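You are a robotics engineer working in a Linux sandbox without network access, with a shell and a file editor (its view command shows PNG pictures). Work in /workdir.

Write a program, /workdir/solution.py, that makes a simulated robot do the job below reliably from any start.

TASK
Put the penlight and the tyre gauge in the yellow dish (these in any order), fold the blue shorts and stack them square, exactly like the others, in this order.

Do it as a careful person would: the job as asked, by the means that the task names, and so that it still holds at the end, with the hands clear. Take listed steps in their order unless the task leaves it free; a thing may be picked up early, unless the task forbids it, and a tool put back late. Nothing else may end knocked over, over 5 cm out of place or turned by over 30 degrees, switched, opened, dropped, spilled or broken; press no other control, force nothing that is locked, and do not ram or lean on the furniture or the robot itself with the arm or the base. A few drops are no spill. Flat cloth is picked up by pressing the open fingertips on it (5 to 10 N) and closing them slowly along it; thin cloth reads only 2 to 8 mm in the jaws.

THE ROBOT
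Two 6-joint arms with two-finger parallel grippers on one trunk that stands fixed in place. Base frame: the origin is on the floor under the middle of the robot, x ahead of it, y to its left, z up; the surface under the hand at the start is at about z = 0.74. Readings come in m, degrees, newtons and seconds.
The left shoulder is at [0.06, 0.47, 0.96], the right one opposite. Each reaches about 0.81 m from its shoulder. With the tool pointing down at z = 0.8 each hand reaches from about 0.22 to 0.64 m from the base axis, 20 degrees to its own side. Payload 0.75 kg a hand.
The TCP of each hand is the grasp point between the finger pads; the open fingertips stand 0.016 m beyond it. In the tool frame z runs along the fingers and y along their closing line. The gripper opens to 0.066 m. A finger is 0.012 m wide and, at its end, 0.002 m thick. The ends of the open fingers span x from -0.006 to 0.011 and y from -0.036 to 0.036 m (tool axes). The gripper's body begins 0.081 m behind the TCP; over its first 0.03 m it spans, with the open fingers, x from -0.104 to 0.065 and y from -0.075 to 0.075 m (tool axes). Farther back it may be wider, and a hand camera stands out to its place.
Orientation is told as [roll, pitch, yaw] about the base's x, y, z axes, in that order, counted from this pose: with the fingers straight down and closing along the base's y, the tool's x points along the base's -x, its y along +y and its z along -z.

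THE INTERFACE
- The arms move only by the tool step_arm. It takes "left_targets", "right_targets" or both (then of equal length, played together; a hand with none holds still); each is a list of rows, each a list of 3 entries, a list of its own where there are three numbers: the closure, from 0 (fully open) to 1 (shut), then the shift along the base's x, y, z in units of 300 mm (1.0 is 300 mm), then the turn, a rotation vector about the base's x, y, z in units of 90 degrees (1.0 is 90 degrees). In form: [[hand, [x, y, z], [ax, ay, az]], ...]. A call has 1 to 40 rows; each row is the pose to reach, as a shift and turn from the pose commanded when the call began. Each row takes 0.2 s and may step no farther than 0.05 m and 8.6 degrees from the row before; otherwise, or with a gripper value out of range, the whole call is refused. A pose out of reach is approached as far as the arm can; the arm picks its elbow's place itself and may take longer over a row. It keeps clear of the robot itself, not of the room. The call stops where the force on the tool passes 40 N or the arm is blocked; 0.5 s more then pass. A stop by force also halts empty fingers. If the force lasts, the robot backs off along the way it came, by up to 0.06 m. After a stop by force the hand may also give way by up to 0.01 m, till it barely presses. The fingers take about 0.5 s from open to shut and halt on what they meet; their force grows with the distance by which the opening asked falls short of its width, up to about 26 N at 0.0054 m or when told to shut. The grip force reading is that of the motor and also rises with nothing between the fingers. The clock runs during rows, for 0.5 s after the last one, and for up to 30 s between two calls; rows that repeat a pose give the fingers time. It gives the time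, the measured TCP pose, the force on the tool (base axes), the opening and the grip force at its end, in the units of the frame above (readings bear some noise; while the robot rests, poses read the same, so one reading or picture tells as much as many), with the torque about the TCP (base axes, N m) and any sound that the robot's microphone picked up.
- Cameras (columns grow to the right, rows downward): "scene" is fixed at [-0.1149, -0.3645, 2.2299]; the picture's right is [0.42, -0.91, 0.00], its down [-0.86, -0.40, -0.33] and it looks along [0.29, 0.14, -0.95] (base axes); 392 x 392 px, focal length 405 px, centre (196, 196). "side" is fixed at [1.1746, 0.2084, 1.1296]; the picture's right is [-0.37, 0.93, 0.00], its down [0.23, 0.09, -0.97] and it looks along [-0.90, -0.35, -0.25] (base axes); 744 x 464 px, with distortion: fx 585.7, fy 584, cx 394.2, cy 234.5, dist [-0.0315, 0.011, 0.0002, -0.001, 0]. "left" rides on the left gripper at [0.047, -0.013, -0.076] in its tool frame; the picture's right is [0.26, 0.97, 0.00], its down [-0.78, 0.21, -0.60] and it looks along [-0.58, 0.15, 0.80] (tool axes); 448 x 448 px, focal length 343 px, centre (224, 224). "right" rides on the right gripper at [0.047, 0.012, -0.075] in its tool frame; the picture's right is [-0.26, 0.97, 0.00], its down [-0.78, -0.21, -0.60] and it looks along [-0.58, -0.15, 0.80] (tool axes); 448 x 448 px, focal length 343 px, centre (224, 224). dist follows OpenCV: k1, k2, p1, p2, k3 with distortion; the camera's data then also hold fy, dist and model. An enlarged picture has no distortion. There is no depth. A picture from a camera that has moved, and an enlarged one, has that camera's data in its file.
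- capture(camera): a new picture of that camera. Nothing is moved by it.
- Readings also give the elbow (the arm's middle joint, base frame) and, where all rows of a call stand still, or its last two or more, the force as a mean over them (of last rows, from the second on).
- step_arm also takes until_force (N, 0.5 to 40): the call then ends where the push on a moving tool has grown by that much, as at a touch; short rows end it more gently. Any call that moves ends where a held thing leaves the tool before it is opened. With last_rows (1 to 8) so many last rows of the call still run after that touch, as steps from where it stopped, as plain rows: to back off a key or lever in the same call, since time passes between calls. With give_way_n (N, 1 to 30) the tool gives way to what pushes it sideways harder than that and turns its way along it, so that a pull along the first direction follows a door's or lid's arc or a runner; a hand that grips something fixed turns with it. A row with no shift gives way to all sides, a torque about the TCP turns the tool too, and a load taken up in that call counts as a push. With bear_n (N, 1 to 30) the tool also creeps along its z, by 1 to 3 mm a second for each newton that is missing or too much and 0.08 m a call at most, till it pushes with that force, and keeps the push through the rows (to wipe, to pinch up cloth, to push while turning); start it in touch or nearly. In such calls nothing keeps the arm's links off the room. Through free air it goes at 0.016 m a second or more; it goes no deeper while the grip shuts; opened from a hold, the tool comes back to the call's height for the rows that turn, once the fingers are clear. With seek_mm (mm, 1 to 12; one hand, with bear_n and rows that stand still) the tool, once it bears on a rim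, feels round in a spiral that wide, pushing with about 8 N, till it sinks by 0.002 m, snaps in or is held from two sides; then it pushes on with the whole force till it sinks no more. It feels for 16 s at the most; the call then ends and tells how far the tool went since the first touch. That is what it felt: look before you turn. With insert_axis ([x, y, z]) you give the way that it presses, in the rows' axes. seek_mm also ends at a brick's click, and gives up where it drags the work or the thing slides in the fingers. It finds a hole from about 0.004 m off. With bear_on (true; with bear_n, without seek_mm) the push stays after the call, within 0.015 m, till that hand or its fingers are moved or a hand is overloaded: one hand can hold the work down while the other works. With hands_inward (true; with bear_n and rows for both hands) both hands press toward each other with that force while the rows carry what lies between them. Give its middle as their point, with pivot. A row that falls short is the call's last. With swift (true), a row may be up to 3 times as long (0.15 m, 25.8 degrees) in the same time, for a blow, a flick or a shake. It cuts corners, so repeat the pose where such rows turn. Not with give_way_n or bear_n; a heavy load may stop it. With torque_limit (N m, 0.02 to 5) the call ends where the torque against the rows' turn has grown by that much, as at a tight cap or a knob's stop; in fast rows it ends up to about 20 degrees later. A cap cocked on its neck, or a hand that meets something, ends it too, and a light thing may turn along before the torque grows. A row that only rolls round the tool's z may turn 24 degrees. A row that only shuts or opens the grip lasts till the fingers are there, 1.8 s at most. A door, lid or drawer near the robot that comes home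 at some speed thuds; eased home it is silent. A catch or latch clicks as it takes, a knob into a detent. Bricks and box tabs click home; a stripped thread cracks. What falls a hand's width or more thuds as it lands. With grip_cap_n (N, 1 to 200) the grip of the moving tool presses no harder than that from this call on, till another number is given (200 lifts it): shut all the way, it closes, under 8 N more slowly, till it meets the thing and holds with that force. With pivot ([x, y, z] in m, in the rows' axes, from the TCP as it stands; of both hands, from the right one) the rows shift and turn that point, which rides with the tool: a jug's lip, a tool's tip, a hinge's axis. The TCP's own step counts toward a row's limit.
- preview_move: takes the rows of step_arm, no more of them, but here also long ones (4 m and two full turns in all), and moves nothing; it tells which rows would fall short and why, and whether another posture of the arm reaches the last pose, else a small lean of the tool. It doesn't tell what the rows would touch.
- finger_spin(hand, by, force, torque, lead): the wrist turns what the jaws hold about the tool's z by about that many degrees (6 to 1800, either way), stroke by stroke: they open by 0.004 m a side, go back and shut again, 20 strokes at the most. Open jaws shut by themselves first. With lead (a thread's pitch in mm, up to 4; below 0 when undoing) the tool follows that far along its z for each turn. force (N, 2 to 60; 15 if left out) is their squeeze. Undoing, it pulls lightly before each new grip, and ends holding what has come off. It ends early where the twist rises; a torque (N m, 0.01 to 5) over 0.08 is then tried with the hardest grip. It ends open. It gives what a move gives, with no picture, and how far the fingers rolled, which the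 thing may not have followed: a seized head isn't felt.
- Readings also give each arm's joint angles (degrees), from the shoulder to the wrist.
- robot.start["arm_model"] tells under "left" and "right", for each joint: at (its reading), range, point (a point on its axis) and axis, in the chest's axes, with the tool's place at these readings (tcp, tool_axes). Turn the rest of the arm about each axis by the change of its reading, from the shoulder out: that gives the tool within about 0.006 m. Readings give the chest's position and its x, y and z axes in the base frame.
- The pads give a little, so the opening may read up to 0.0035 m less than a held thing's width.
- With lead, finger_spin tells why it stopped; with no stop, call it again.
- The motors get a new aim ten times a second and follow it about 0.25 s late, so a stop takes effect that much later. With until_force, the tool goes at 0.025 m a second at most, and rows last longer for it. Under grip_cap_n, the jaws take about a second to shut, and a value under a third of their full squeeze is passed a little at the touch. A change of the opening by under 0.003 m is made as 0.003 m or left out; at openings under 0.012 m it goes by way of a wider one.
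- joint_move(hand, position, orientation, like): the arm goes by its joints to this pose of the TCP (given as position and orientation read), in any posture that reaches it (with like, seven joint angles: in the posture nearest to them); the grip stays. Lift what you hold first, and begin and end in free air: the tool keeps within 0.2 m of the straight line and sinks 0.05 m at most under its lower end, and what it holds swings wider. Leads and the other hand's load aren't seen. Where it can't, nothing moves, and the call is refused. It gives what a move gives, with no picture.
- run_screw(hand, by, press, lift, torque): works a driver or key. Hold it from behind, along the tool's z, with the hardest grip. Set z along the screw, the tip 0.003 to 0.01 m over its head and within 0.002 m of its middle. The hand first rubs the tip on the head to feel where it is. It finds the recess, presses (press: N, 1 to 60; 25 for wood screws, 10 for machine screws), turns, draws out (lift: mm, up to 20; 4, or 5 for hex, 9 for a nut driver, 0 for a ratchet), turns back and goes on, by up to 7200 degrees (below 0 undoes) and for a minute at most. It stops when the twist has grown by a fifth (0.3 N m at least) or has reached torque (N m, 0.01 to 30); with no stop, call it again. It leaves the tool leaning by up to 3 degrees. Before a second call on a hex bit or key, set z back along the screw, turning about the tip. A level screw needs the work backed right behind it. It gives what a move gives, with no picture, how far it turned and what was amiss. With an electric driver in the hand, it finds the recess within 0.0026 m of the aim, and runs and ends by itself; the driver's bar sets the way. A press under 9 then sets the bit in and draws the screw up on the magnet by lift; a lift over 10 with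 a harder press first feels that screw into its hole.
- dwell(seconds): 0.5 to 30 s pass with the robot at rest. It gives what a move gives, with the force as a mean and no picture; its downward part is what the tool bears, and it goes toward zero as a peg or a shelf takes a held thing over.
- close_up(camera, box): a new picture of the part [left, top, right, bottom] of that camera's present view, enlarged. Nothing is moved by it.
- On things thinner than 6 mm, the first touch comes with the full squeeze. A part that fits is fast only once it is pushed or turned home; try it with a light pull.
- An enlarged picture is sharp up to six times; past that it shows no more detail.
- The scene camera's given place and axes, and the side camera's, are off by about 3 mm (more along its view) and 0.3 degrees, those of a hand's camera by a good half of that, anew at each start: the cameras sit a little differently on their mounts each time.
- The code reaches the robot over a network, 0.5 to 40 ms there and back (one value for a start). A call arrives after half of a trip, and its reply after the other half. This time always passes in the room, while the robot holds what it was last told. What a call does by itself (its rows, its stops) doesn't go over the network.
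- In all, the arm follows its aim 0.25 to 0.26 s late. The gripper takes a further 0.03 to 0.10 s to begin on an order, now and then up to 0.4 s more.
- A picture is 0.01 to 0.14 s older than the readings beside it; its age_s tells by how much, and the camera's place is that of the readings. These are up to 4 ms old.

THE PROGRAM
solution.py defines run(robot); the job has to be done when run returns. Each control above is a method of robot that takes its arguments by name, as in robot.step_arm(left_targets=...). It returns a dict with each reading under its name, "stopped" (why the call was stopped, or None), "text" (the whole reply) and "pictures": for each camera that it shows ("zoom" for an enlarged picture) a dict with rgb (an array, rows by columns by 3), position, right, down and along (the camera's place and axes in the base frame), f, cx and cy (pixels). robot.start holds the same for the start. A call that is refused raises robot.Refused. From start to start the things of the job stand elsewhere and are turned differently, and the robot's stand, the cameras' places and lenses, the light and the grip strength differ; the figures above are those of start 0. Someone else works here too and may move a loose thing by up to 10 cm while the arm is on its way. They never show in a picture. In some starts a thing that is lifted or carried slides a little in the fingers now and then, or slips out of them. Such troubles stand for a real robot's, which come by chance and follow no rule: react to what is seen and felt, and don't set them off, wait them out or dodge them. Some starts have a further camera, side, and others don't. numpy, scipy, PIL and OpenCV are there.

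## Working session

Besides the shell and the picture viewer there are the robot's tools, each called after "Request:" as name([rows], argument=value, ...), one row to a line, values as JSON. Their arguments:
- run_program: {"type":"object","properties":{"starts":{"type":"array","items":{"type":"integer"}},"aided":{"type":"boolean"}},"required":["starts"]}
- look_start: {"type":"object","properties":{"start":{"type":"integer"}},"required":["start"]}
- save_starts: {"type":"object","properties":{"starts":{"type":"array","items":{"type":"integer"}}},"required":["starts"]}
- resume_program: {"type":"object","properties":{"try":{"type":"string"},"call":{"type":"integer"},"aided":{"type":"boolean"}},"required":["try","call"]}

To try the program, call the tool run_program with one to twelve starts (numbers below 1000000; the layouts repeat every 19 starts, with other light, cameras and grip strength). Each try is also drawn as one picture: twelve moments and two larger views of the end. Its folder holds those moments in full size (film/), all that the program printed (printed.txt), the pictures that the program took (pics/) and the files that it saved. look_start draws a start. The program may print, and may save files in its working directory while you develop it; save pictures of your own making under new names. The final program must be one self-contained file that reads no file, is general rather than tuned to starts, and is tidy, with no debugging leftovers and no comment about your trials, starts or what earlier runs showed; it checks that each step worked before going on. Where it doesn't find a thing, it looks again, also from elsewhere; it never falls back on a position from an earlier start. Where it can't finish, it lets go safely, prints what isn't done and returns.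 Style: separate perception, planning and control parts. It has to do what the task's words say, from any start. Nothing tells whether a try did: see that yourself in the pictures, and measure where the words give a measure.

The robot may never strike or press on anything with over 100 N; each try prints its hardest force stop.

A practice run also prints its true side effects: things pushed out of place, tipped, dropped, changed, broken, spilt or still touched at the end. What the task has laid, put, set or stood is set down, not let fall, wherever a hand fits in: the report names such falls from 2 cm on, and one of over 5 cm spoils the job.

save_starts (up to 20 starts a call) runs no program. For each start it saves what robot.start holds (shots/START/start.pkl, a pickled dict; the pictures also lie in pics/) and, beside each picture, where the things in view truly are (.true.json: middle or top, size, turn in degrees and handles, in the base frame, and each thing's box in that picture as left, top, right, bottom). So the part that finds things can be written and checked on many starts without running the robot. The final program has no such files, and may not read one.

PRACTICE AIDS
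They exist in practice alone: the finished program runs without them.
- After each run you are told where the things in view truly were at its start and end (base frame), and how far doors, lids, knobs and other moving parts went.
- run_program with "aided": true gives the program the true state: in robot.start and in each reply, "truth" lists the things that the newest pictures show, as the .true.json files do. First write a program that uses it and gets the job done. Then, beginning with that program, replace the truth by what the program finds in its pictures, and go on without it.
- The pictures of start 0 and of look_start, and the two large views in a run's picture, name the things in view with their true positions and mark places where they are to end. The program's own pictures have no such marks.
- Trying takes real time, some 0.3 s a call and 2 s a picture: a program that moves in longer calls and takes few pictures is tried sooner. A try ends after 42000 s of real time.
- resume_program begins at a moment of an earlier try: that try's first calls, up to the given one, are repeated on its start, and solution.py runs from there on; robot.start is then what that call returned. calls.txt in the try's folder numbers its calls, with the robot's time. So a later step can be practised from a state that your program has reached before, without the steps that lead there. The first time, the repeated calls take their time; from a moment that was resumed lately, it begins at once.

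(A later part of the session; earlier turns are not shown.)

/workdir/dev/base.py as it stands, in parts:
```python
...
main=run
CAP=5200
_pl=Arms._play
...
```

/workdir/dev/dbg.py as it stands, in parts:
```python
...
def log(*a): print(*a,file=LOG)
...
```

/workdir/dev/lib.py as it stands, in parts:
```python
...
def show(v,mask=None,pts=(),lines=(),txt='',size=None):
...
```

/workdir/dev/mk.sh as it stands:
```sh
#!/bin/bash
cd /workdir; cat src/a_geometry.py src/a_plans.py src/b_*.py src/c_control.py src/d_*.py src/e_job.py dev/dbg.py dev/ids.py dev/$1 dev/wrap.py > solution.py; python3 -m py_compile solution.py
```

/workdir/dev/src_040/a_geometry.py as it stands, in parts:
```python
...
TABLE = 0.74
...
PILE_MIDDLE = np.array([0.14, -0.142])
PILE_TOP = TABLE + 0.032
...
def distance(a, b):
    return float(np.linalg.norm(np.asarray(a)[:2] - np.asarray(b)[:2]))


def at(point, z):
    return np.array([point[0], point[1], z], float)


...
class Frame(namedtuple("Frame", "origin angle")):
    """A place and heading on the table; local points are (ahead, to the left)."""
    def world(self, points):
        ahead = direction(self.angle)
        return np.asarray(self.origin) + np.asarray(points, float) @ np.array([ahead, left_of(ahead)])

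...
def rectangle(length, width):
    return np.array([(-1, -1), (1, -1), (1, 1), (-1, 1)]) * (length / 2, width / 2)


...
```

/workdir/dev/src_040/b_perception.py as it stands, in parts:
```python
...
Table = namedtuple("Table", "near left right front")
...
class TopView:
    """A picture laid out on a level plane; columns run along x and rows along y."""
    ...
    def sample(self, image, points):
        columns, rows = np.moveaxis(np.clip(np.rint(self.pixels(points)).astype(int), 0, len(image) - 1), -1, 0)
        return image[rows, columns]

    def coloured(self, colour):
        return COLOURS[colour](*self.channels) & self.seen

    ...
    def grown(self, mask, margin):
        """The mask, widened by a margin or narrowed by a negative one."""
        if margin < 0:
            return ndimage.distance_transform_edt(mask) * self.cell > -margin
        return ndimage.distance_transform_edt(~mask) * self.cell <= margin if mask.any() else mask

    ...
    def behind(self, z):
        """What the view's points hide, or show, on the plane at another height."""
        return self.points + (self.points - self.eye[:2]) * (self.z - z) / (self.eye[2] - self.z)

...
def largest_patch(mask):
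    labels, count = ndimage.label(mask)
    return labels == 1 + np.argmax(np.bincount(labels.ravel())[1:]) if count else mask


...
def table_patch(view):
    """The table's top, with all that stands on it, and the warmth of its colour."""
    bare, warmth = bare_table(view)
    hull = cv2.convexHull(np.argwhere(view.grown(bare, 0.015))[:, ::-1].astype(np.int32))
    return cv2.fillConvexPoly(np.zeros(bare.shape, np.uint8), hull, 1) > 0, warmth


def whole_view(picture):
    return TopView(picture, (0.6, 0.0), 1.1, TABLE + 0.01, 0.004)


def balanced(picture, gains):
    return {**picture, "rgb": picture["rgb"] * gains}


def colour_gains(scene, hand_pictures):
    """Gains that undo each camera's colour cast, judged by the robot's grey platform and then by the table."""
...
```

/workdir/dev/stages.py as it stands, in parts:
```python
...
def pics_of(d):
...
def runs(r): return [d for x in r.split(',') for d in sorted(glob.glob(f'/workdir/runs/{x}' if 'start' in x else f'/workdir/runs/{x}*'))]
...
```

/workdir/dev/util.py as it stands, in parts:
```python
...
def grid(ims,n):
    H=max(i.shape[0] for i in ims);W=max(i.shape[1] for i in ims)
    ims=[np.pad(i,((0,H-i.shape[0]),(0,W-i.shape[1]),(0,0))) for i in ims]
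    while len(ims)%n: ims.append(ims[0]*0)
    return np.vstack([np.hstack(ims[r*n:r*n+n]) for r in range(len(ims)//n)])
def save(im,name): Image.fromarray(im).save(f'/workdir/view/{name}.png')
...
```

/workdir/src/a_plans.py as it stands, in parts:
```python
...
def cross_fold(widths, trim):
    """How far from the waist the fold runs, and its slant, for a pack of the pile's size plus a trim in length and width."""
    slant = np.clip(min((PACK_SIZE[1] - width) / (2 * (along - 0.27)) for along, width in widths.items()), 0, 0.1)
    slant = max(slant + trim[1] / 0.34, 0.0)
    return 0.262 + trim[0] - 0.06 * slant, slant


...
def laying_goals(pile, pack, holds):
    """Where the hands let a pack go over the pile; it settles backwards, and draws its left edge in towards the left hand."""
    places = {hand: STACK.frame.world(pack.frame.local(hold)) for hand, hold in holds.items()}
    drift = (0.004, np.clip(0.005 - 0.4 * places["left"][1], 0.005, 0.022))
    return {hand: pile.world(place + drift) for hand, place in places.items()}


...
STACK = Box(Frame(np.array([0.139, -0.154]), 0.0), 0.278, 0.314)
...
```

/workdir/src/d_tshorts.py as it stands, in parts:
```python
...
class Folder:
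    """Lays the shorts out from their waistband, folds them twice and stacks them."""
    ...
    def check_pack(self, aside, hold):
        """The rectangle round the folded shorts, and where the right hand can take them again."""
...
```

```bash
cd /workdir && sed -i 's/^CAP=5200/CAP=12000; Job.PATIENCE=8800/' dev/base.py && dev/mk.sh base.py && (FK=/tmp/fk python3 dev/ft26.py 0 1 2 3 4 5 6 7 8 9 & FK=/tmp/fk2 python3 dev/ft26.py 10 11 12 13 14 15 16 17 18; wait) 2>&1 | cut -c1-150; rm -rf dev/src_041; cp -r src dev/src_041
```

```text
0 787 [ 0.24  0.47 -0.93  0.26] [] {'relay': array([ 0.33, -0.02]), 'flatyaw': 134, 'stripyaw': 0, 'packyaw': 0}
10 829 [ 0.28  0.61 -0.82  0.31] [] {'relay': array([ 0.37, -0.02]), 'flatyaw': 10, 'stripyaw': 0, 'packyaw': 0}
1 840 [ 0.19  0.82 -0.6   0.26] [] {'relay': array([ 0.32, -0.02]), 'flatyaw': 10, 'stripyaw': 0, 'packyaw': 0}
11 836 [ 0.18  0.55 -0.86  0.26] [] {'relay': array([ 0.32, -0.02]), 'flatyaw': 10, 'stripyaw': 0, 'packyaw': 0}
2 834 [ 0.33  0.77 -0.56  0.36] [] {'relay': array([ 0.42, -0.02]), 'flatyaw': 10, 'stripyaw': 0, 'packyaw': 0}
12 836 [ 0.23  0.66 -0.77  0.26] [] {'relay': array([ 0.32, -0.02]), 'flatyaw': 10, 'stripyaw': 0, 'packyaw': 0}
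3 832 [ 0.18  0.6  -0.82  0.26] [] {'relay': array([ 0.32, -0.02]), 'flatyaw': 10, 'stripyaw': 0, 'packyaw': 0}
13 838 [ 0.33  0.76 -0.66  0.35] [] {'relay': array([ 0.42, -0.02]), 'flatyaw': 10, 'stripyaw': 0, 'packyaw': 0}
4 830 [ 0.28  0.71 -0.72  0.31] [] {'relay': array([ 0.37, -0.02]), 'flatyaw': 10, 'stripyaw': 0, 'packyaw': 0}
14 808 [ 0.23  0.56 -0.86  0.26] [] {'relay': array([ 0.32, -0.02]), 'flatyaw': 134, 'stripyaw': 0, 'packyaw': 0}
5 841 [ 0.18  0.72 -0.68  0.26] [] {'relay': array([ 0.32, -0.02]), 'flatyaw': 10, 'stripyaw': 0, 'packyaw': 0}
15 832 [ 0.28  0.72 -0.71  0.31] [] {'relay': array([ 0.37, -0.02]), 'flatyaw': 10, 'stripyaw': 0, 'packyaw': 0}
6 804 [ 0.18  0.6  -0.82  0.26] [] {'relay': array([ 0.32, -0.02]), 'flatyaw': 134, 'stripyaw': 0, 'packyaw': 0}
16 830 [ 0.25  0.66 -0.77  0.27] [] {'relay': array([ 0.34, -0.02]), 'flatyaw': 10, 'stripyaw': 0, 'packyaw': 0}
7 828 [ 0.28  0.62 -0.82  0.31] [] {'relay': array([ 0.37, -0.02]), 'flatyaw': 10, 'stripyaw': 0, 'packyaw': 0}
17 824 [ 0.23  0.56 -0.81  0.26] [] {'relay': array([ 0.32, -0.02]), 'flatyaw': 134, 'stripyaw': 0, 'packyaw': 0}
8 834 [ 0.33  0.76 -0.66  0.36] [] {'relay': array([ 0.42, -0.02]), 'flatyaw': 10, 'stripyaw': 0, 'packyaw': 0}
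18 791 [ 0.18  0.5  -0.92  0.26] [] {'relay': array([ 0.32, -0.02]), 'flatyaw': 134, 'stripyaw': 0, 'packyaw': 0}
9 831 [ 0.18  0.7  -0.72  0.26] [] {'relay': array([ 0.32, -0.02]), 'flatyaw': 10, 'stripyaw': 0, 'packyaw': 0}
```

```bash
cd /workdir && cat > /tmp/u1.py <<'EOF'
src=open('/workdir/dev/stages.py').read().split("if __name__")[0]; exec(src)
for d in runs('040_start255,040_start280,040_start279'):
    P=pics_of(d)
    scene=pic(P[0]['file']); g=colour_gains(scene,{})['scene']; survey=whole_view(balanced(pic(P[1]['file']),g)); top,warm=table_patch(survey)
    on=lambda v:survey.sample(top,v.behind(survey.z))
    for q in P:
        if 'measure_pack' not in q['next']: continue
        m=re.search(r'F\(\[ *(\S+) +(\S+) *\] (-?[\d.]+)\) ([\d.]+)x([\d.]+)\), ([\d.]+)',q['next']); x,y,a,ln,w,mf=map(float,m.groups())
        v=TopView(balanced(pic(q['file']),g),(x,y),0.26,TABLE+0.015,0.0015)
        cloth=largest_patch(v.coloured('blue')&v.grown(on(v),0.01))
        class W:
            warmth=warm; on_table=staticmethod(on); look_at_shorts=staticmethod(lambda *a:(v,cloth)); arms=hands=cameras=None; table=Table(0.285,0,0,0.31)
        F=Folder(W); aside=Frame(Frame(np.array([x,y]),a).world((-0.1,0)),a)
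        try:
            r=F.check_pack(aside,at(aside.world((0,-0.1)),0.77)); print(r, laying_goals(Frame(np.zeros(2),0.),r[0],{'left':at(aside.world((0,0.13)),0.77),'right':r[1]}))
        except Setback as e: print(e)
        print(d[-3:],ln,w,F.trim,cross_fold({0.36:0.28,0.44:0.28},F.trim))
EOF
python3 /tmp/u1.py; grep -n "find_tray" runs/040_start234/log.txt | tail -2; ls runs/040_start234/pics | tail -3
```

```text
157:   = find_tray Box(F([0.483 0.272] 1.1) 0.297x0.230)
169:   = find_tray Box(F([0.755 0.407] -1.7) 0.297x0.230)
208_zoom.png
209_zoom.json
209_zoom.pngTraceback (most recent call last):
  File "/tmp/u1.py", line 13, in <module>
    F=Folder(W); aside=Frame(Frame(np.array([x,y]),a).world((-0.1,0)),a)
      ^^^^^^
NameError: name 'Folder' is not defined. Did you mean: 'filter'?
```

```bash
cd /workdir && head -8 dev/lib.py | cut -c1-250; sed -i "1a exec(''.join(open('/workdir/src/'+f).read() for f in ('c_control.py','d_things.py','d_tshorts.py')))" /tmp/u1.py && python3 /tmp/u1.py
```

```text
import sys,glob,os,json,re; sys.path.insert(0,'/workdir/dev')
from util import load,truth,grid,save,pic
for _f in ['a_geometry','a_plans']+sorted(os.path.basename(x)[:-3] for x in glob.glob('/workdir/src/b_*.py')): exec(open(f'/workdir/src/{_f}.py').read())
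np.set_printoptions(precision=3,suppress=True,linewidth=200)
def show(v,mask=None,pts=(),lines=(),txt='',size=None):
    "top view drawn with +x up, +y left"
    im=np.clip(v.rgb*(240/max(np.percentile(v.rgb,98),100)),0,255).astype(np.uint8)*v.seen[...,None].astype(np.uint8)
    if mask is not None: im[mask^ndimage.binary_erosion(mask)]=(255,255,0)
the shorts are not folded neatly
255 0.251 0.302 [0.02  0.006] (np.float64(0.27550004736397987), np.float64(0.10833254393366903))
the shorts are not folded neatly
255 0.259 0.307 [0.008 0.   ] (np.float64(0.2645294117647059), np.float64(0.09117647058823522))
(Box(frame=Frame(origin=array([0.37 , 0.183]), angle=np.float64(5.0)), length=np.float64(0.2742019130496308), width=np.float64(0.30203394942772166)), array([0.26 , 0.072])) {'left': array([ 0.042, -0.01 ]), 'right': array([ 0.024, -0.24 ])}
280 0.275 0.302 [0.007 0.005] (np.float64(0.262858917403745), np.float64(0.10699891277460875))
(Box(frame=Frame(origin=array([0.486, 0.239]), angle=np.float64(5.5)), length=np.float64(0.2609590540129001), width=np.float64(0.33229659321966704)), array([0.387, 0.129])) {'left': array([ 0.043, -0.009]), 'right': array([ 0.034, -0.239])}
279 0.261 0.333 [ 0.015 -0.013] (np.float64(0.27400891275669526), np.float64(0.05359424725941104))
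```

Request:
run_program(starts=[234,304,305,306,307,308,309,310,311,312,313,314], aided=false)

```text
start 234: the program ran to its end; ended at 587 s after 394 calls; force stops 0; side effects: none; picture: runs/041_start234/film.png
truly, at the start (base frame, m): penlight middle [0.247, 0.429, 0.751], turned -25.0 degrees; yellow dish inside top [0.27, -0.52, 0.744], turned -90.0 degrees; tyre gauge middle [0.256, 0.14, 0.749], turned 108.0 degrees; blue shorts middle [0.465, 0.263, 0.777], its own corners (two of the hem, then the upper outer ends) [[0.455, 0.218, 0.745], [0.585, 0.229, 0.745], [0.582, 0.334, 0.75], [0.433, 0.356, 0.746]], the middle of its top edge [0.54, 0.285, 0.745], 18% lying open; grey laundry tray middle [0.486, 0.27, 0.762], turned 1.0 degrees
truly, at the end (base frame, m): penlight middle [0.245, -0.518, 0.755], turned -102.0 degrees; yellow dish inside top [0.269, -0.52, 0.744], turned -90.0 degrees; tyre gauge middle [0.282, -0.507, 0.753], turned 89.0 degrees; blue shorts middle [0.544, -0.491, 0.783], its own corners (two of the hem, then the upper outer ends) [[0.647, -0.632, 0.78], [0.591, -0.656, 0.782], [0.69, -0.543, 0.793], [0.679, -0.546, 0.781]], the middle of its top edge [0.695, -0.371, 0.779], 31% lying open; yellow dish middle [0.269, -0.52, 0.752], turned -90.0 degrees

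start 304: the program ran to its end; ended at 638 s after 414 calls; force stops 0; side effects: none; picture: runs/041_start304/film.png
truly, at the start (base frame, m): penlight middle [0.282, 0.1, 0.751], turned -90.0 degrees; yellow dish inside top [0.32, -0.67, 0.744], turned -90.0 degrees; tyre gauge middle [0.343, 0.278, 0.749], turned -22.0 degrees; blue shorts middle [0.521, 0.103, 0.777], its own corners (two of the hem, then the upper outer ends) [[0.509, 0.058, 0.745], [0.639, 0.064, 0.745], [0.64, 0.168, 0.75], [0.493, 0.197, 0.746]], the middle of its top edge [0.597, 0.122, 0.745], 18% lying open; grey laundry tray middle [0.542, 0.109, 0.762], turned -1.0 degrees
truly, at the end (base frame, m): penlight middle [0.307, -0.688, 0.755], turned -83.0 degrees; yellow dish inside top [0.32, -0.67, 0.744], turned -90.0 degrees; tyre gauge middle [0.341, -0.683, 0.753], turned -86.0 degrees; blue shorts middle [0.66, -0.624, 0.783], its own corners (two of the hem, then the upper outer ends) [[0.732, -0.787, 0.761], [0.708, -0.764, 0.774], [0.781, -0.659, 0.817], [0.791, -0.678, 0.796]], the middle of its top edge [0.805, -0.507, 0.787], 31% lying open; yellow dish middle [0.32, -0.67, 0.752], turned -90.0 degrees

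start 305: the program ran to its end; ended at 561 s after 379 calls; force stops 0; side effects: none; picture: runs/041_start305/film.png
truly, at the start (base frame, m): penlight middle [0.301, 0.319, 0.751], turned 115.0 degrees; yellow dish inside top [0.27, -0.32, 0.744], turned -90.0 degrees; tyre gauge middle [0.29, 0.574, 0.749], turned 156.0 degrees; blue shorts middle [0.513, 0.505, 0.777], its own corners (two of the hem, then the upper outer ends) [[0.5, 0.46, 0.745], [0.63, 0.462, 0.745], [0.635, 0.566, 0.75], [0.488, 0.6, 0.746]], the middle of its top edge [0.589, 0.521, 0.745], 18% lying open; grey laundry tray middle [0.534, 0.51, 0.762], turned -3.0 degrees; yellow dish middle [0.27, -0.32, 0.752], turned -90.0 degrees; folded blue shorts middle [0.534, -0.274, 0.764], turned -92.0 degrees; folded blue shorts middle [0.525, -0.272, 0.748], turned -95.0 degrees
truly, at the end (base frame, m): penlight middle [0.253, -0.322, 0.755], turned -108.0 degrees; yellow dish inside top [0.271, -0.32, 0.744], turned -90.0 degrees; tyre gauge middle [0.288, -0.315, 0.753], turned 86.0 degrees; blue shorts middle [0.509, -0.224, 0.783], its own corners (two of the hem, then the upper outer ends) [[0.603, -0.37, 0.784], [0.562, -0.4, 0.785], [0.657, -0.275, 0.801], [0.654, -0.256, 0.774]], the middle of its top edge [0.655, -0.093, 0.789], 31% lying open

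start 306: the program ran to its end; ended at 969 s after 604 calls; force stops 1, the hardest at 40 N; side effects: none; picture: runs/041_start306/film.png
truly, at the start (base frame, m): penlight middle [0.461, 0.478, 0.751], turned 80.0 degrees; yellow dish inside top [0.42, -0.37, 0.744], turned -90.0 degrees; tyre gauge middle [0.399, 0.481, 0.749], turned -108.0 degrees; blue shorts middle [0.644, 0.415, 0.777], its own corners (two of the hem, then the upper outer ends) [[0.632, 0.37, 0.745], [0.762, 0.375, 0.745], [0.764, 0.48, 0.75], [0.617, 0.51, 0.746]], the middle of its top edge [0.72, 0.434, 0.745], 18% lying open; grey laundry tray middle [0.665, 0.421, 0.762], turned -2.0 degrees
truly, at the end (base frame, m): penlight middle [0.394, -0.367, 0.755], turned 76.0 degrees; yellow dish inside top [0.414, -0.387, 0.744], turned -93.0 degrees; tyre gauge middle [0.426, -0.382, 0.753], turned -96.0 degrees; blue shorts middle [0.665, -0.369, 0.787], its own corners (two of the hem, then the upper outer ends) [[0.686, -0.523, 0.799], [0.699, -0.506, 0.794], [0.804, -0.403, 0.78], [0.792, -0.441, 0.787]], the middle of its top edge [0.799, -0.258, 0.795], 27% lying open
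Folding anew: the shorts are not halved neatly.

start 307: the program ran to its end; ended at 812 s after 529 calls; force stops 1, the hardest at 50 N; side effects: none; picture: runs/041_start307/film.png
truly, at the start (base frame, m): penlight middle [0.283, 0.304, 0.751], turned 177.0 degrees; yellow dish inside top [0.27, -0.52, 0.744], turned -90.0 degrees; tyre gauge middle [0.39, 0.041, 0.749], turned -26.0 degrees; blue shorts middle [0.49, 0.247, 0.777], its own corners (two of the hem, then the upper outer ends) [[0.488, 0.2, 0.745], [0.614, 0.232, 0.745], [0.594, 0.335, 0.75], [0.444, 0.333, 0.746]], the middle of its top edge [0.561, 0.28, 0.745], 18% lying open; grey laundry tray middle [0.509, 0.257, 0.762], turned 10.0 degrees
truly, at the end (base frame, m): penlight middle [0.255, -0.502, 0.755], turned 71.0 degrees; yellow dish inside top [0.272, -0.52, 0.744], turned -90.0 degrees; tyre gauge middle [0.287, -0.52, 0.753], turned -92.0 degrees; blue shorts middle [0.513, -0.566, 0.783], its own corners (two of the hem, then the upper outer ends) [[0.581, -0.694, 0.774], [0.623, -0.686, 0.783], [0.635, -0.633, 0.773], [0.655, -0.639, 0.798]], the middle of its top edge [0.67, -0.465, 0.788], 30% lying open; yellow dish middle [0.272, -0.52, 0.752], turned -90.0 degrees
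Folding anew: the shorts are not halved neatly.

start 308: the program ran to its end; ended at 924 s after 580 calls; force stops 0; side effects: none; picture: runs/041_start308/film.png
truly, at the start (base frame, m): penlight middle [0.352, 0.516, 0.751], turned 118.0 degrees; yellow dish inside top [0.37, -0.42, 0.744], turned -90.0 degrees; tyre gauge middle [0.527, 0.224, 0.749], turned -26.0 degrees; blue shorts middle [0.59, 0.456, 0.777], its own corners (two of the hem, then the upper outer ends) [[0.587, 0.41, 0.745], [0.714, 0.441, 0.745], [0.694, 0.544, 0.75], [0.544, 0.543, 0.746]], the middle of its top edge [0.66, 0.49, 0.745], 18% lying open; grey laundry tray middle [0.609, 0.466, 0.762], turned 10.0 degrees
truly, at the end (base frame, m): penlight middle [0.342, -0.416, 0.755], turned 99.0 degrees; yellow dish inside top [0.367, -0.421, 0.744], turned -90.0 degrees; tyre gauge middle [0.378, -0.425, 0.753], turned -85.0 degrees; blue shorts middle [0.698, -0.416, 0.782], its own corners (two of the hem, then the upper outer ends) [[0.701, -0.615, 0.775], [0.753, -0.571, 0.79], [0.835, -0.467, 0.785], [0.809, -0.515, 0.782]], the middle of its top edge [0.858, -0.343, 0.803], 31% lying open
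Folding anew: the shorts are not folded neatly.

start 309: the program ran to its end; ended at 1808 s after 1057 calls; force stops 0; side effects: none; picture: runs/041_start309/film.png
truly, at the start (base frame, m): penlight middle [0.288, 0.385, 0.751], turned 64.0 degrees; yellow dish inside top [0.27, -0.42, 0.744], turned -90.0 degrees; tyre gauge middle [0.374, 0.292, 0.749], turned 168.0 degrees; blue shorts middle [0.468, 0.465, 0.777], its own corners (two of the hem, then the upper outer ends) [[0.458, 0.42, 0.745], [0.588, 0.431, 0.745], [0.585, 0.535, 0.75], [0.437, 0.558, 0.746]], the middle of its top edge [0.543, 0.487, 0.745], 18% lying open; grey laundry tray middle [0.489, 0.472, 0.762], turned 1.0 degrees; folded blue shorts middle [0.504, -0.313, 0.764], turned -65.0 degrees; folded blue shorts middle [0.487, -0.301, 0.748], turned -68.0 degrees
truly, at the end (base frame, m): penlight middle [0.254, -0.407, 0.755], turned 71.0 degrees; yellow dish inside top [0.27, -0.42, 0.744], turned -90.0 degrees; tyre gauge middle [0.284, -0.418, 0.753], turned 85.0 degrees; blue shorts middle [0.476, 0.107, 0.768], its own corners (two of the hem, then the upper outer ends) [[0.38, 0.108, 0.741], [0.37, -0.009, 0.742], [0.559, 0.039, 0.751], [0.509, 0.116, 0.741]], the middle of its top edge [0.48, 0.194, 0.748], 19% lying open; yellow dish middle [0.27, -0.42, 0.752], turned -90.0 degrees
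Folding anew: the shorts are not halved neatly.
Folding anew: the shorts are not folded neatly.
Folding anew: the shorts are not halved neatly.
Folding anew: the shorts are not halved neatly.
Not done: the shorts are not folded and stacked (the cross fold is not caught).
Not done: the tray is not back in its place (the shorts lie in its way).

start 310: the program ran to its end; ended at 542 s after 361 calls; force stops 0; side effects: none; picture: runs/041_start310/film.png
truly, at the start (base frame, m): penlight middle [0.247, 0.429, 0.751], turned -25.0 degrees; yellow dish inside top [0.27, -0.52, 0.744], turned -90.0 degrees; tyre gauge middle [0.256, 0.14, 0.749], turned 108.0 degrees; blue shorts middle [0.465, 0.264, 0.777], its own corners (two of the hem, then the upper outer ends) [[0.455, 0.218, 0.745], [0.585, 0.23, 0.745], [0.582, 0.334, 0.75], [0.433, 0.357, 0.746]], the middle of its top edge [0.54, 0.286, 0.745], 18% lying open; grey laundry tray middle [0.485, 0.27, 0.762], turned 1.0 degrees
truly, at the end (base frame, m): penlight middle [0.249, -0.527, 0.755], turned -106.0 degrees; yellow dish inside top [0.27, -0.52, 0.744], turned -90.0 degrees; tyre gauge middle [0.286, -0.515, 0.753], turned 89.0 degrees; blue shorts middle [0.537, -0.481, 0.782], its own corners (two of the hem, then the upper outer ends) [[0.649, -0.596, 0.781], [0.598, -0.65, 0.787], [0.693, -0.525, 0.803], [0.689, -0.505, 0.779]], the middle of its top edge [0.683, -0.347, 0.793], 32% lying open; yellow dish middle [0.27, -0.52, 0.752], turned -90.0 degrees

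start 311: the program ran to its end; ended at 839 s after 519 calls; force stops 0; side effects: none; picture: runs/041_start311/film.png
truly, at the start (base frame, m): penlight middle [0.384, 0.471, 0.751], turned -126.0 degrees; yellow dish inside top [0.37, -0.52, 0.744], turned -90.0 degrees; tyre gauge middle [0.381, 0.287, 0.749], turned 149.0 degrees; blue shorts middle [0.6, 0.296, 0.777], its own corners (two of the hem, then the upper outer ends) [[0.58, 0.254, 0.745], [0.709, 0.236, 0.745], [0.73, 0.338, 0.75], [0.59, 0.394, 0.746]], the middle of its top edge [0.678, 0.3, 0.745], 18% lying open; grey laundry tray middle [0.621, 0.298, 0.762], turned -12.0 degrees
truly, at the end (base frame, m): penlight middle [0.348, -0.527, 0.755], turned -91.0 degrees; yellow dish inside top [0.37, -0.52, 0.744], turned -90.0 degrees; tyre gauge middle [0.382, -0.509, 0.753], turned 87.0 degrees; blue shorts middle [0.573, -0.544, 0.782], its own corners (two of the hem, then the upper outer ends) [[0.601, -0.722, 0.778], [0.651, -0.699, 0.79], [0.705, -0.6, 0.779], [0.726, -0.587, 0.797]], the middle of its top edge [0.727, -0.416, 0.786], 32% lying open; yellow dish middle [0.37, -0.52, 0.752], turned -90.0 degrees
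Folding anew: the shorts are not halved neatly.

start 312: the program ran to its end; ended at 671 s after 437 calls; force stops 0; side effects: none; picture: runs/041_start312/film.png
truly, at the start (base frame, m): penlight middle [0.439, 0.425, 0.751], turned 111.0 degrees; yellow dish inside top [0.42, -0.37, 0.744], turned -90.0 degrees; tyre gauge middle [0.399, 0.305, 0.749], turned 105.0 degrees; blue shorts middle [0.621, 0.473, 0.777], its own corners (two of the hem, then the upper outer ends) [[0.609, 0.428, 0.745], [0.74, 0.432, 0.745], [0.742, 0.537, 0.75], [0.594, 0.567, 0.746]], the middle of its top edge [0.697, 0.49, 0.745], 18% lying open; grey laundry tray middle [0.642, 0.478, 0.762], turned -2.0 degrees
truly, at the end (base frame, m): penlight middle [0.398, -0.354, 0.755], turned 88.0 degrees; yellow dish inside top [0.419, -0.37, 0.744], turned -89.0 degrees; tyre gauge middle [0.432, -0.352, 0.753], turned 84.0 degrees; blue shorts middle [0.71, -0.376, 0.783], its own corners (two of the hem, then the upper outer ends) [[0.707, -0.549, 0.784], [0.79, -0.526, 0.768], [0.823, -0.474, 0.792], [0.841, -0.44, 0.791]], the middle of its top edge [0.876, -0.304, 0.792], 29% lying open

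start 313: the program ran to its end; ended at 1078 s after 674 calls; force stops 0; side effects: none; picture: runs/041_start313/film.png
truly, at the start (base frame, m): penlight middle [0.248, 0.442, 0.751], turned -69.0 degrees; yellow dish inside top [0.27, -0.42, 0.744], turned -90.0 degrees; tyre gauge middle [0.27, 0.209, 0.749], turned -80.0 degrees; blue shorts middle [0.475, 0.473, 0.777], its own corners (two of the hem, then the upper outer ends) [[0.458, 0.43, 0.745], [0.588, 0.419, 0.745], [0.603, 0.522, 0.75], [0.46, 0.57, 0.746]], the middle of its top edge [0.553, 0.482, 0.745], 18% lying open; grey laundry tray middle [0.497, 0.476, 0.762], turned -9.0 degrees
truly, at the end (base frame, m): penlight middle [0.246, -0.43, 0.755], turned -104.0 degrees; yellow dish inside top [0.266, -0.42, 0.744], turned -91.0 degrees; tyre gauge middle [0.281, -0.425, 0.753], turned -89.0 degrees; blue shorts middle [0.494, -0.317, 0.783], its own corners (two of the hem, then the upper outer ends) [[0.528, -0.489, 0.78], [0.484, -0.464, 0.775], [0.624, -0.399, 0.804], [0.617, -0.404, 0.79]], the middle of its top edge [0.673, -0.243, 0.777], 31% lying open; yellow dish middle [0.266, -0.42, 0.752], turned -91.0 degrees
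Folding anew: the stacked shorts are not caught.

start 314: the program ran to its end; ended at 598 s after 386 calls; force stops 0; side effects: none; picture: runs/041_start314/film.png
truly, at the start (base frame, m): penlight middle [0.364, 0.427, 0.751], turned 51.0 degrees; yellow dish inside top [0.37, -0.52, 0.744], turned -90.0 degrees; tyre gauge middle [0.414, 0.131, 0.749], turned 51.0 degrees; blue shorts middle [0.558, 0.367, 0.777], its own corners (two of the hem, then the upper outer ends) [[0.541, 0.324, 0.745], [0.672, 0.316, 0.745], [0.683, 0.42, 0.75], [0.54, 0.464, 0.746]], the middle of its top edge [0.635, 0.378, 0.745], 18% lying open; grey laundry tray middle [0.579, 0.371, 0.762], turned -7.0 degrees
truly, at the end (base frame, m): penlight middle [0.355, -0.522, 0.755], turned 91.0 degrees; yellow dish inside top [0.371, -0.52, 0.744], turned -90.0 degrees; tyre gauge middle [0.389, -0.524, 0.753], turned 92.0 degrees; blue shorts middle [0.598, -0.534, 0.783], its own corners (two of the hem, then the upper outer ends) [[0.721, -0.641, 0.783], [0.717, -0.658, 0.771], [0.712, -0.616, 0.805], [0.731, -0.576, 0.787]], the middle of its top edge [0.732, -0.44, 0.791], 28% lying open; yellow dish middle [0.371, -0.52, 0.752], turned -90.0 degrees
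```

```bash
cd /workdir; cat dev/ov.sh; dev/ov.sh 041 2>&1 | cut -c1-400; cat dev/t_stk.py; ls runs/041_start304 runs/041_start304/film
```

```text
#!/bin/bash
for d in /workdir/runs/$1*; do echo "== ${d##*/}"; grep -E "^(STAGE|SETBACK|KeyError)|^#" $d/log.txt | awk '/^#/{if(match($0,/\[[0-9.]+ rt[0-9]+\]/)) {t=substr($0,RSTART+1,RLENGTH-2); sub(/.*rt/,"",t)}; next} {printf "%s(%s) ", ($1=="SETBACK"? "!!" $3 "_" $4 "_" $5 "_" $6 "_" $7:$2 $3), t}'; echo; done
== 041_start234
room(103) corner(222) tail(332) trail(527) trail(734) drawin(856) ends(961) endedTrue(1131) hung(1131) lay(1131) flat(1233) line(1513) halved(1666) packed(2075) fetched(2776) stacked(3284) square(3295) push(3295) pushed(3436) end(3450) 
== 041_start304
room(90) corner(227) tail(318) trail(539) trail(777) drawin(872) ends(972) endedTrue(1134) hung(1134) lay(1134) flat(1244) line(1661) halved(1831) packed(2255) fetched(2881) stacked(3313) back(3317) stacked(3744) square(3753) push(3753) pushed(3924) end(3939) 
== 041_start305
room(110) corner(164) tail(230) trail(446) trail(657) drawin(766) ends(868) endedTrue(1026) hung(1026) lay(1026) flat(1125) line(1417) halved(1569) packed(1978) fetched(2492) stacked(2990) square(3001) push(3001) pushed(3152) end(3161) 
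== 041_start306
room(90) corner(149) tail(346) trail(489) trail(752) drawin(859) ends(956) endedTrue(1127) hung(1127) lay(1127) flat(1215) line(1488) halved(1623) !!shorts_are_not_halved_neatly(1626) corner(1626) retake(1626) retaken(1735) tail(1735) trail(2106) trail(2305) drawin(2403) ends(2501) endedTrue(2648) hung(2648) lay(2648) flat(2736) line(3156) halved(3318) packed(3694) fetched(4546) stacked(4809) back
== 041_start307
room(112) corner(215) tail(388) trail(577) trail(963) drawin(1063) ends(1178) endedTrue(1306) hung(1306) lay(1306) flat(1404) line(1761) halved(1887) !!shorts_are_not_halved_neatly(1890) corner(1890) retake(1890) retaken(1938) tail(1938) trail(2146) trail(2367) drawin(2489) ends(2603) endedTrue(2773) hung(2773) lay(2773) flat(2875) line(3176) halved(3348) packed(3725) fetched(4215) stacked(4467) s
== 041_start308
room(90) corner(141) tail(206) trail(472) trail(694) drawin(827) ends(932) endedTrue(1134) hung(1134) lay(1134) flat(1215) line(1489) halved(1626) packed(2201) !!shorts_are_not_folded_neatly(2289) corner(2289) retake(2289) retaken(2421) tail(2421) trail(2759) trail(2996) drawin(3136) ends(3255) endedTrue(3402) hung(3402) lay(3402) flat(3490) line(3875) halved(4010) packed(4430) fetched(4747) stack
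== 041_start309
room(102) corner(158) tail(262) trail(645) trail(857) drawin(951) ends(1049) endedTrue(1221) hung(1221) lay(1221) flat(1311) line(1640) halved(1772) !!shorts_are_not_halved_neatly(1775) corner(1775) retake(1775) retaken(1823) tail(1823) trail(2007) trail(2189) tail(2380) trail(2615) tail(2810) trail(3051) tail(3263) trail(3401) trail(3627) drawin(3708) ends(3822) endedTrue(3970) hung(3970) lay(397
== 041_start310
room(97) corner(213) tail(310) trail(509) trail(696) drawin(793) ends(894) endedTrue(1041) hung(1041) lay(1041) flat(1126) line(1445) halved(1611) packed(2004) fetched(2464) stacked(2918) square(2931) push(2931) pushed(3071) end(3084) 
== 041_start311
room(88) corner(182) tail(282) trail(441) trail(631) drawin(744) ends(856) endedTrue(1007) hung(1007) lay(1007) flat(1102) line(1509) halved(1663) !!shorts_are_not_halved_neatly(1665) corner(1665) retake(1665) retaken(1774) tail(1774) trail(1992) trail(2175) tail(2381) trail(2573) drawin(2680) ends(2797) endedTrue(2948) hung(2948) lay(2948) flat(3039) line(3461) halved(3617) packed(4012) fetched(4
== 041_start312
room(106) corner(164) tail(252) trail(455) trail(691) drawin(815) ends(920) endedTrue(1080) hung(1080) lay(1080) flat(1180) line(1506) halved(1652) packed(2131) fetched(2997) stacked(3531) back(3540) stacked(3978) square(3986) push(3986) pushed(4194) end(4206) 
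== 041_start313
room(100) corner(154) tail(222) trail(501) trail(690) drawin(810) ends(911) endedTrue(1064) hung(1064) lay(1064) flat(1159) line(1456) halved(1590) packed(1986) fetched(2449) stacked(2896) back(2903) !!stacked_shorts_are_not_caught(3567) off(3567) corner(4217) tail(4217) trail(4607) tail(4679) trail(4733) trail(4828) drawin(4879) ends(4944) endedTrue(5155) hung(5155) lay(5155) flat(5237) line(5485
== 041_start314
room(85) corner(178) tail(282) trail(623) trail(840) drawin(946) ends(1057) endedTrue(1206) hung(1206) lay(1206) flat(1279) line(1575) halved(1711) packed(2118) fetched(2596) stacked(3071) back(3080) stacked(3677) square(3682) push(3682) pushed(3770) end(3783) 
exec(open('/workdir/dev/stages.py').read().split("if __name__")[0])
import ast
ims=[]; S=int(sys.argv[2])
for d in runs(sys.argv[1]):
    P=pics_of(d); Z=[q for q in P if q['stage']=='stacked' and q['cam']=='zoom']
    if not Z: continue
    a=[q for q in P if q['cam']=='zoom' and q['n']<Z[0]['n'] and '= pile' in q['next']][-1]
    m=re.search(r'F\(\[(.*?)\] (\S+)\)',a['next']); F=Frame(np.array([float(x) for x in m[1].split()]),float(m[2])); c=F.world(PILE_MIDDLE)
    for q in ([Z[0],Z[-1]] if len(Z)>1 else Z):
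        v=TopView(pic(q['file']),c,0.24,PILE_TOP+0.012,0.001); m=re.search(r'cloth (\[\[.*\]\]) neck (\[.*?\])',q['line'])
        ims.append(show(v,pts=[*np.array(ast.literal_eval(m[1])),np.array(ast.literal_eval(m[2]))] if m else (),lines=[F.world(FOLDED)],txt=f"{d.split('start')[1]} #{q['n']}",size=S))
    if len(sys.argv)>4:
      for q in [q for q in P if q['stage']=='stacked' and q['cam']=='side'][:1]:
        p=pic(q['file']); u=project(p,at(c,PILE_TOP))[0].astype(int); x0=int(np.clip(u[0]-150,0,p['rgb'].shape[1]-300)); y0=int(np.clip(u[1]-150,0,p['rgb'].shape[0]-300)); ims.append(cv2.resize(p['rgb'][y0:y0+300,x0:x0+300],(S,S)))
save(grid(ims,int(sys.argv[3])),'a')
runs/041_start304:
calls.txt
film
film.png
log.txt
pics
printed.txt
solution.py

runs/041_start304/film:
00_0s.png
01_17s.png
02_52s.png
03_88s.png
04_123s.png
05_165s.png
06_207s.png
07_277s.png
08_385s.png
09_478s.png
10_558s.png
11_638s.png
```

View /workdir/runs/041_start304/film.png

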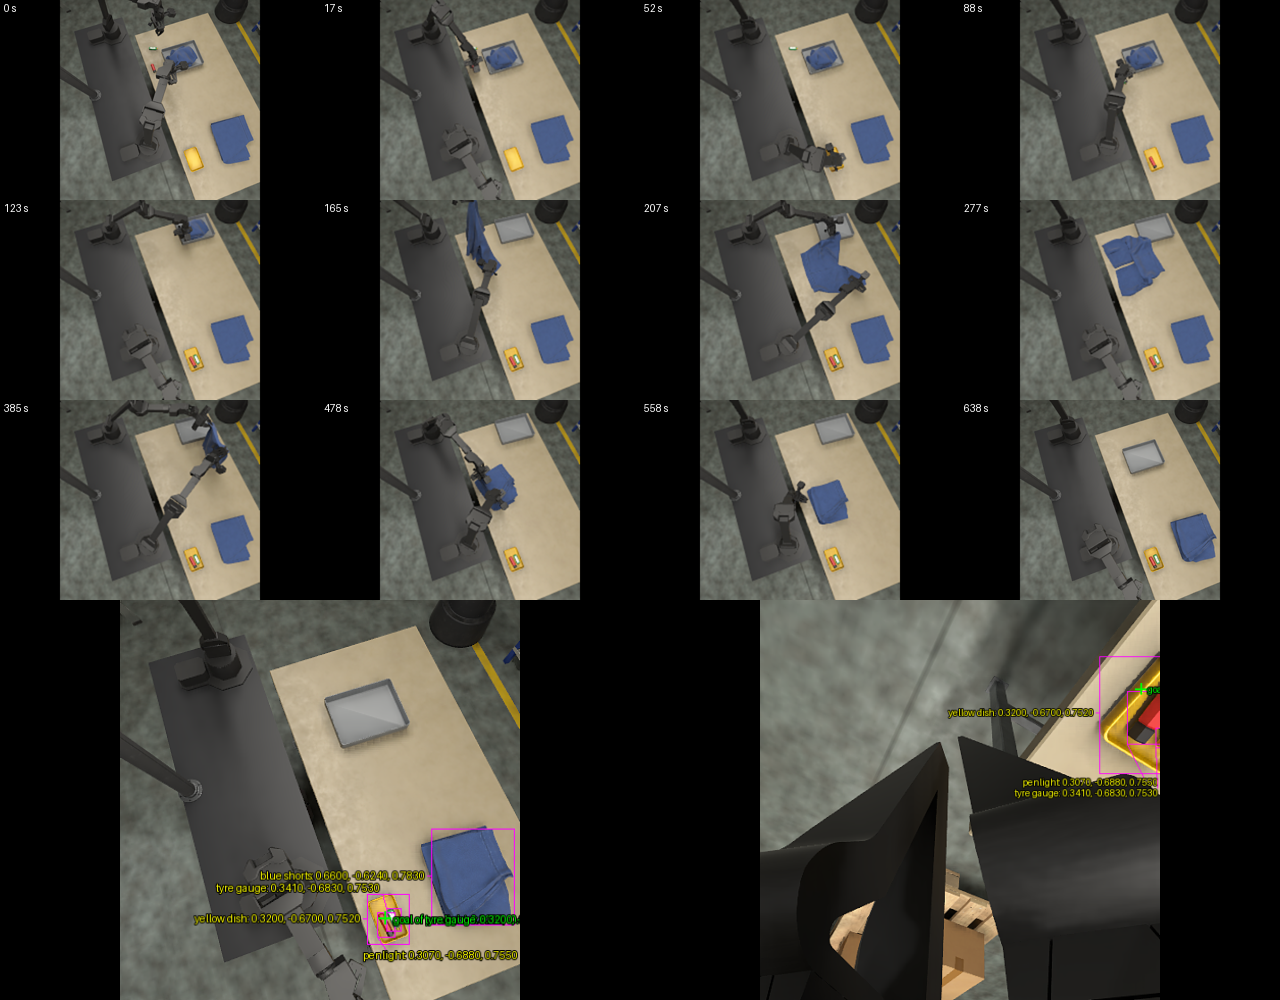

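```bash
cd /workdir && cat > dev/t_fin.py <<'EOF'
# t_fin.py RUNS size ncol : the stack when it was last checked and after the pushes, with the pile's outline and the limits
exec(open('/workdir/dev/stages.py').read().split("if __name__")[0])
ims=[]; S=int(sys.argv[2])
def fr(l):
    m=re.search(r'F\(\[(.*?)\] (\S+)\)',l); return Frame(np.array([float(x) for x in m[1].split()]),float(m[2]))
for d in runs(sys.argv[1]):
    P=pics_of(d); L=open(d+'/log.txt').read()
    if 'STAGE square' not in L: continue
    Z=[q for q in P if 'measure_overhang' in q['next']]
    a=[q for q in P if q['cam']=='zoom' and q['n']<Z[-1]['n'] and '= pile' in q['next']][-1]; F=fr(a['next'])
    oh=np.rint(1000*np.array(eval(Z[-1]['next'].split('measure_overhang')[1]))).astype(int).ravel()
    v=TopView(pic(Z[-1]['file']),F.world(PILE_MIDDLE),0.21,PILE_TOP+0.008,0.001)
    ims.append(show(v,lines=[F.world(STACK.frame.world(rectangle(STACK.length,STACK.width)))],txt=f"{d.split('start')[1]} #{Z[-1]['n']} {oh}",size=S))
    e=[q for q in P if '= pile' in q['next']][-1]; F=fr(e['next']); H=fr([q for q in P if '= pile' in q['next']][0]['next'])
    v=TopView(pic(e['file']),F.world(PILE_MIDDLE),0.21,PILE_TOP+0.008,0.001)
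    ims.append(show(v,txt=f"end off {1000*distance(F.world(PILE_MIDDLE),H.world(PILE_MIDDLE)):.0f}mm {F.angle-H.angle:.0f}deg",size=S))
save(grid(ims,int(sys.argv[3])),'a')
EOF
python3 dev/t_fin.py '041_start234,041_start30[4-8]' 390 4; grep -h "measure_pack\|measure_overhang\|measure_strip\|cross_fold (\|SETBACK\|STAGE square" runs/041_start*/log.txt | cut -c1-140
```

```text
   = measure_strip (F([0.272 0.255] -93.7), 0.003)
   = cross_fold (0.259, 0.056)
   = measure_pack (Box(F([0.364 0.192] 5.0) 0.261x0.298), 0.008)
   = measure_overhang [[0.004, -0.011], [-0.002, 0.0]]
STAGE square
   = measure_strip (F([0.272 0.238] -93.2), 0.003)
   = cross_fold (0.257, 0.079)
   = measure_pack (Box(F([0.389 0.207] 8.0) 0.261x0.301), 0.008)
   = measure_overhang [[-0.001, -0.008], [0.003, 0.027]]
   = measure_overhang [[-0.001, -0.003], [-0.0, 0.012]]
STAGE square
   = measure_strip (F([0.273 0.253] -95.6), 0.003)
   = cross_fold (0.259, 0.044)
   = measure_pack (Box(F([0.366 0.22 ] 8.5) 0.260x0.319), 0.010)
   = measure_overhang [[0.006, -0.001], [0.001, 0.002]]
STAGE square
   = measure_strip (F([0.354 0.183] -87.6), 0.014)
SETBACK the shorts are not halved neatly
   = measure_strip (F([0.361 0.218] -96.6), 0.004)
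   = cross_fold (0.269, 0.012)
   = measure_pack (Box(F([0.469 0.211] 9.0) 0.287x0.295), 0.010)
   = measure_overhang [[0.007, 0.014], [0.005, 0.002]]
   = measure_overhang [[0.0, -0.01], [-0.001, 0.01]]
   = measure_overhang [[0.0, -0.0], [-0.001, 0.003]]
STAGE square
   = measure_strip (F([0.266 0.264] -87.8), 0.018)
SETBACK the shorts are not halved neatly
   = measure_strip (F([0.262 0.248] -93.1), 0.005)
   = cross_fold (0.258, 0.073)
   = measure_pack (Box(F([0.367 0.188] 3.5) 0.269x0.295), 0.007)
   = measure_overhang [[0.01, -0.007], [0.001, 0.006]]
STAGE square
   = measure_strip (F([0.316 0.231] -94.3), 0.005)
   = cross_fold (0.267, 0.050)
   = measure_pack (Box(F([0.422 0.222] 9.0) 0.255x0.303), 0.007)
SETBACK the shorts are not folded neatly
   = measure_strip (F([0.319 0.233] -93.9), 0.005)
   = cross_fold (0.278, 0.052)
   = measure_pack (Box(F([0.436 0.211] 3.5) 0.263x0.314), 0.006)
   = measure_overhang [[-0.0, -0.007], [0.008, 0.014]]
STAGE square
   = measure_strip (F([0.276 0.266] -90.4), 0.017)
SETBACK the shorts are not halved neatly
   = measure_strip (F([0.27  0.253] -96.9), 0.008)
   = cross_fold (0.262, 0.000)
   = measure_pack (Box(F([0.364 0.187] 2.0) 0.268x0.343), 0.011)
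SETBACK the shorts are not folded neatly
   = measure_strip (F([0.264 0.254] -87.8), 0.022)
SETBACK the shorts are not halved neatly
   = measure_strip (F([0.263 0.254] -89.6), 0.017)
SETBACK the shorts are not halved neatly
   = measure_strip (F([0.274 0.251] -94.7), 0.008)
   = cross_fold (0.265, 0.000)
SETBACK the cross fold is not caught
SETBACK the cross fold is not caught
SETBACK the shorts lie in its way
   = measure_strip (F([0.276 0.244] -94.6), 0.006)
   = cross_fold (0.260, 0.026)
   = measure_pack (Box(F([0.375 0.174] 4.5) 0.277x0.316), 0.009)
   = measure_overhang [[0.013, 0.001], [0.005, 0.009]]
STAGE square
   = measure_strip (F([0.319 0.228] -89.0), 0.016)
SETBACK the shorts are not halved neatly
   = measure_strip (F([0.319 0.234] -94.7), 0.005)
   = cross_fold (0.267, 0.056)
   = measure_pack (Box(F([0.437 0.194] 7.5) 0.272x0.309), 0.006)
   = measure_overhang [[0.009, 0.012], [0.0, 0.008]]
STAGE square
   = measure_strip (F([0.368 0.215] -97.4), 0.004)
   = cross_fold (0.267, 0.050)
   = measure_pack (Box(F([0.479 0.236] 4.5) 0.269x0.298), 0.005)
   = measure_overhang [[0.004, 0.013], [0.003, 0.002]]
   = measure_overhang [[0.0, -0.005], [0.003, 0.003]]
STAGE square
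   = measure_strip (F([0.276 0.249] -95.4), 0.003)
   = cross_fold (0.258, 0.068)
   = measure_pack (Box(F([0.364 0.189] 7.0) 0.270x0.307), 0.005)
   = measure_overhang [[0.0, -0.006], [0.014, 0.011]]
SETBACK the stacked shorts are not caught
   = measure_strip (F([0.269 0.246] -93.7), 0.004)
   = cross_fold (0.259, 0.086)
   = measure_pack (Box(F([0.366 0.186] 1.0) 0.270x0.310), 0.004)
   = measure_overhang [[0.002, -0.008], [-0.0, 0.002]]
STAGE square
   = measure_strip (F([0.316 0.22 ] -93.1), 0.003)
   = cross_fold (0.264, 0.100)
   = measure_pack (Box(F([0.438 0.209] 8.5) 0.283x0.295), 0.009)
   = measure_overhang [[0.012, -0.003], [0.009, 0.013]]
   = measure_overhang [[0.002, -0.01], [0.004, 0.004]]
STAGE square
```

View /workdir/view/a.png

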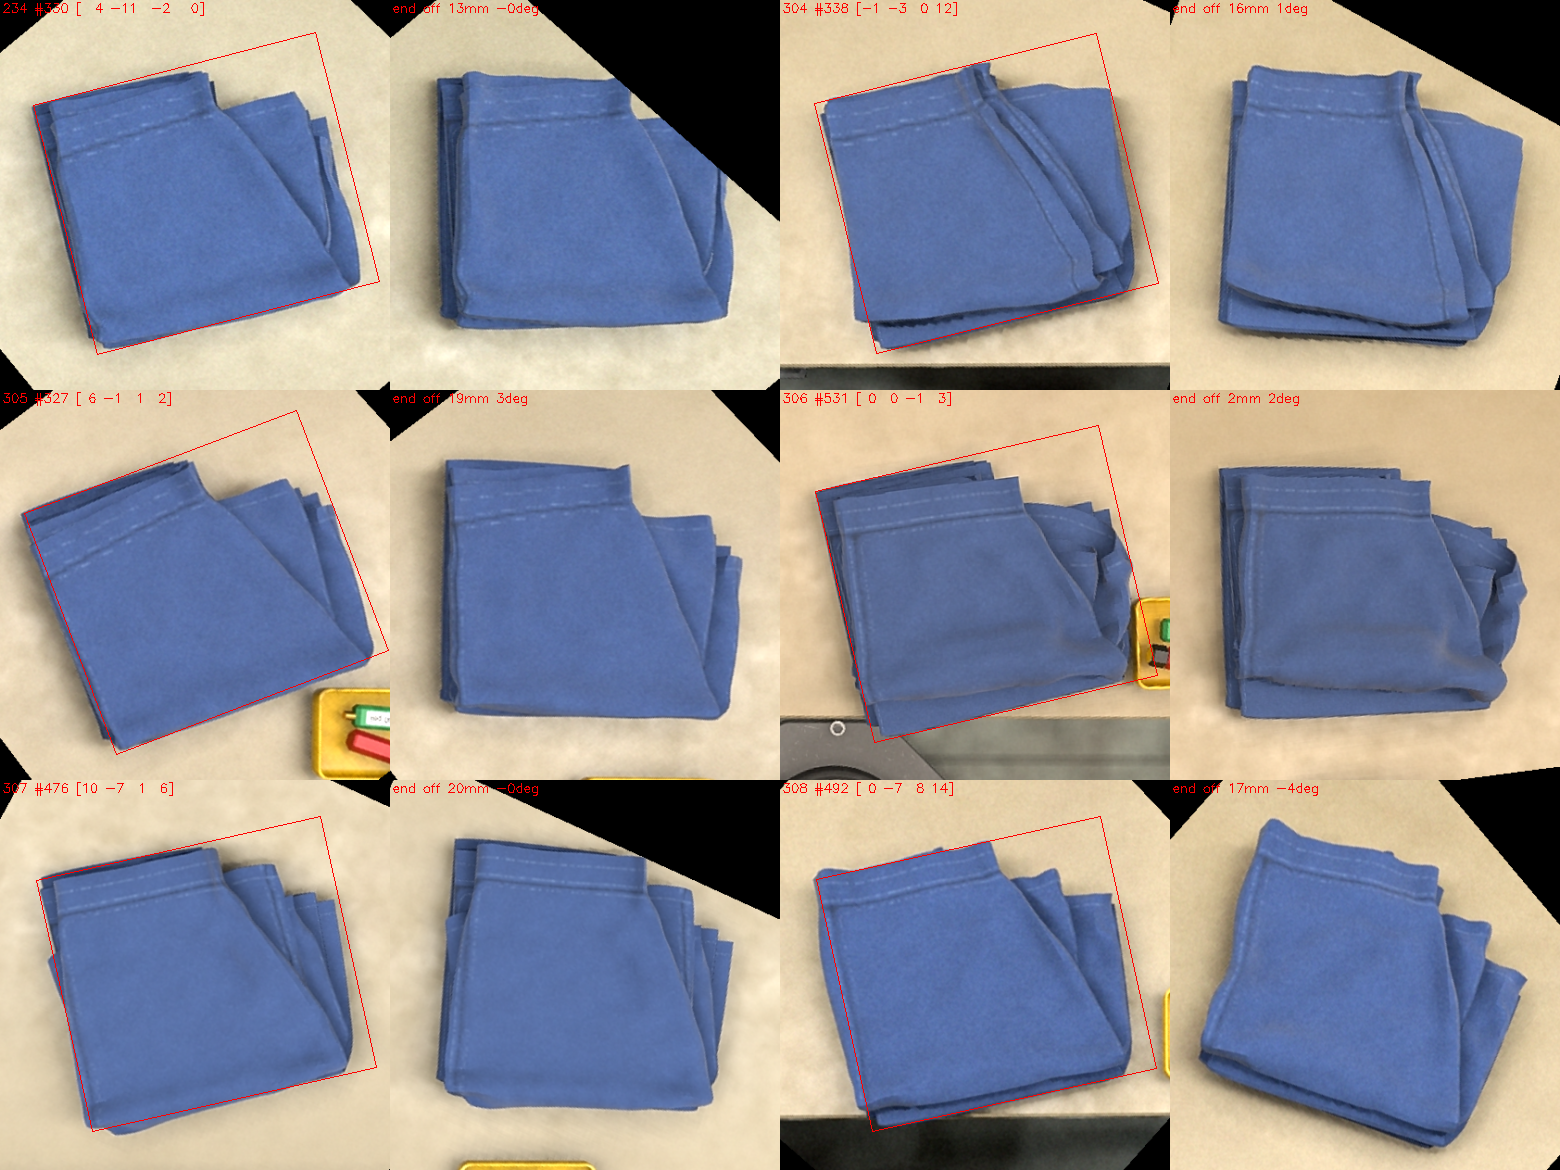

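```bash
cd /workdir && python3 dev/t_fin.py '041_start31' 390 4
```

```text
Traceback (most recent call last):
  File "/workdir/dev/t_fin.py", line 17, in <module>
    save(grid(ims,int(sys.argv[3])),'a')
         ~~~~^^^^^^^^^^^^^^^^^^^^^^
  File "/workdir/dev/util.py", line 19, in grid
    H=max(i.shape[0] for i in ims);W=max(i.shape[1] for i in ims)
ValueError: max() iterable argument is empty
```

```bash
cd /workdir && python3 dev/t_fin.py '041_start31?' 390 4
```

```text
(no output)
```

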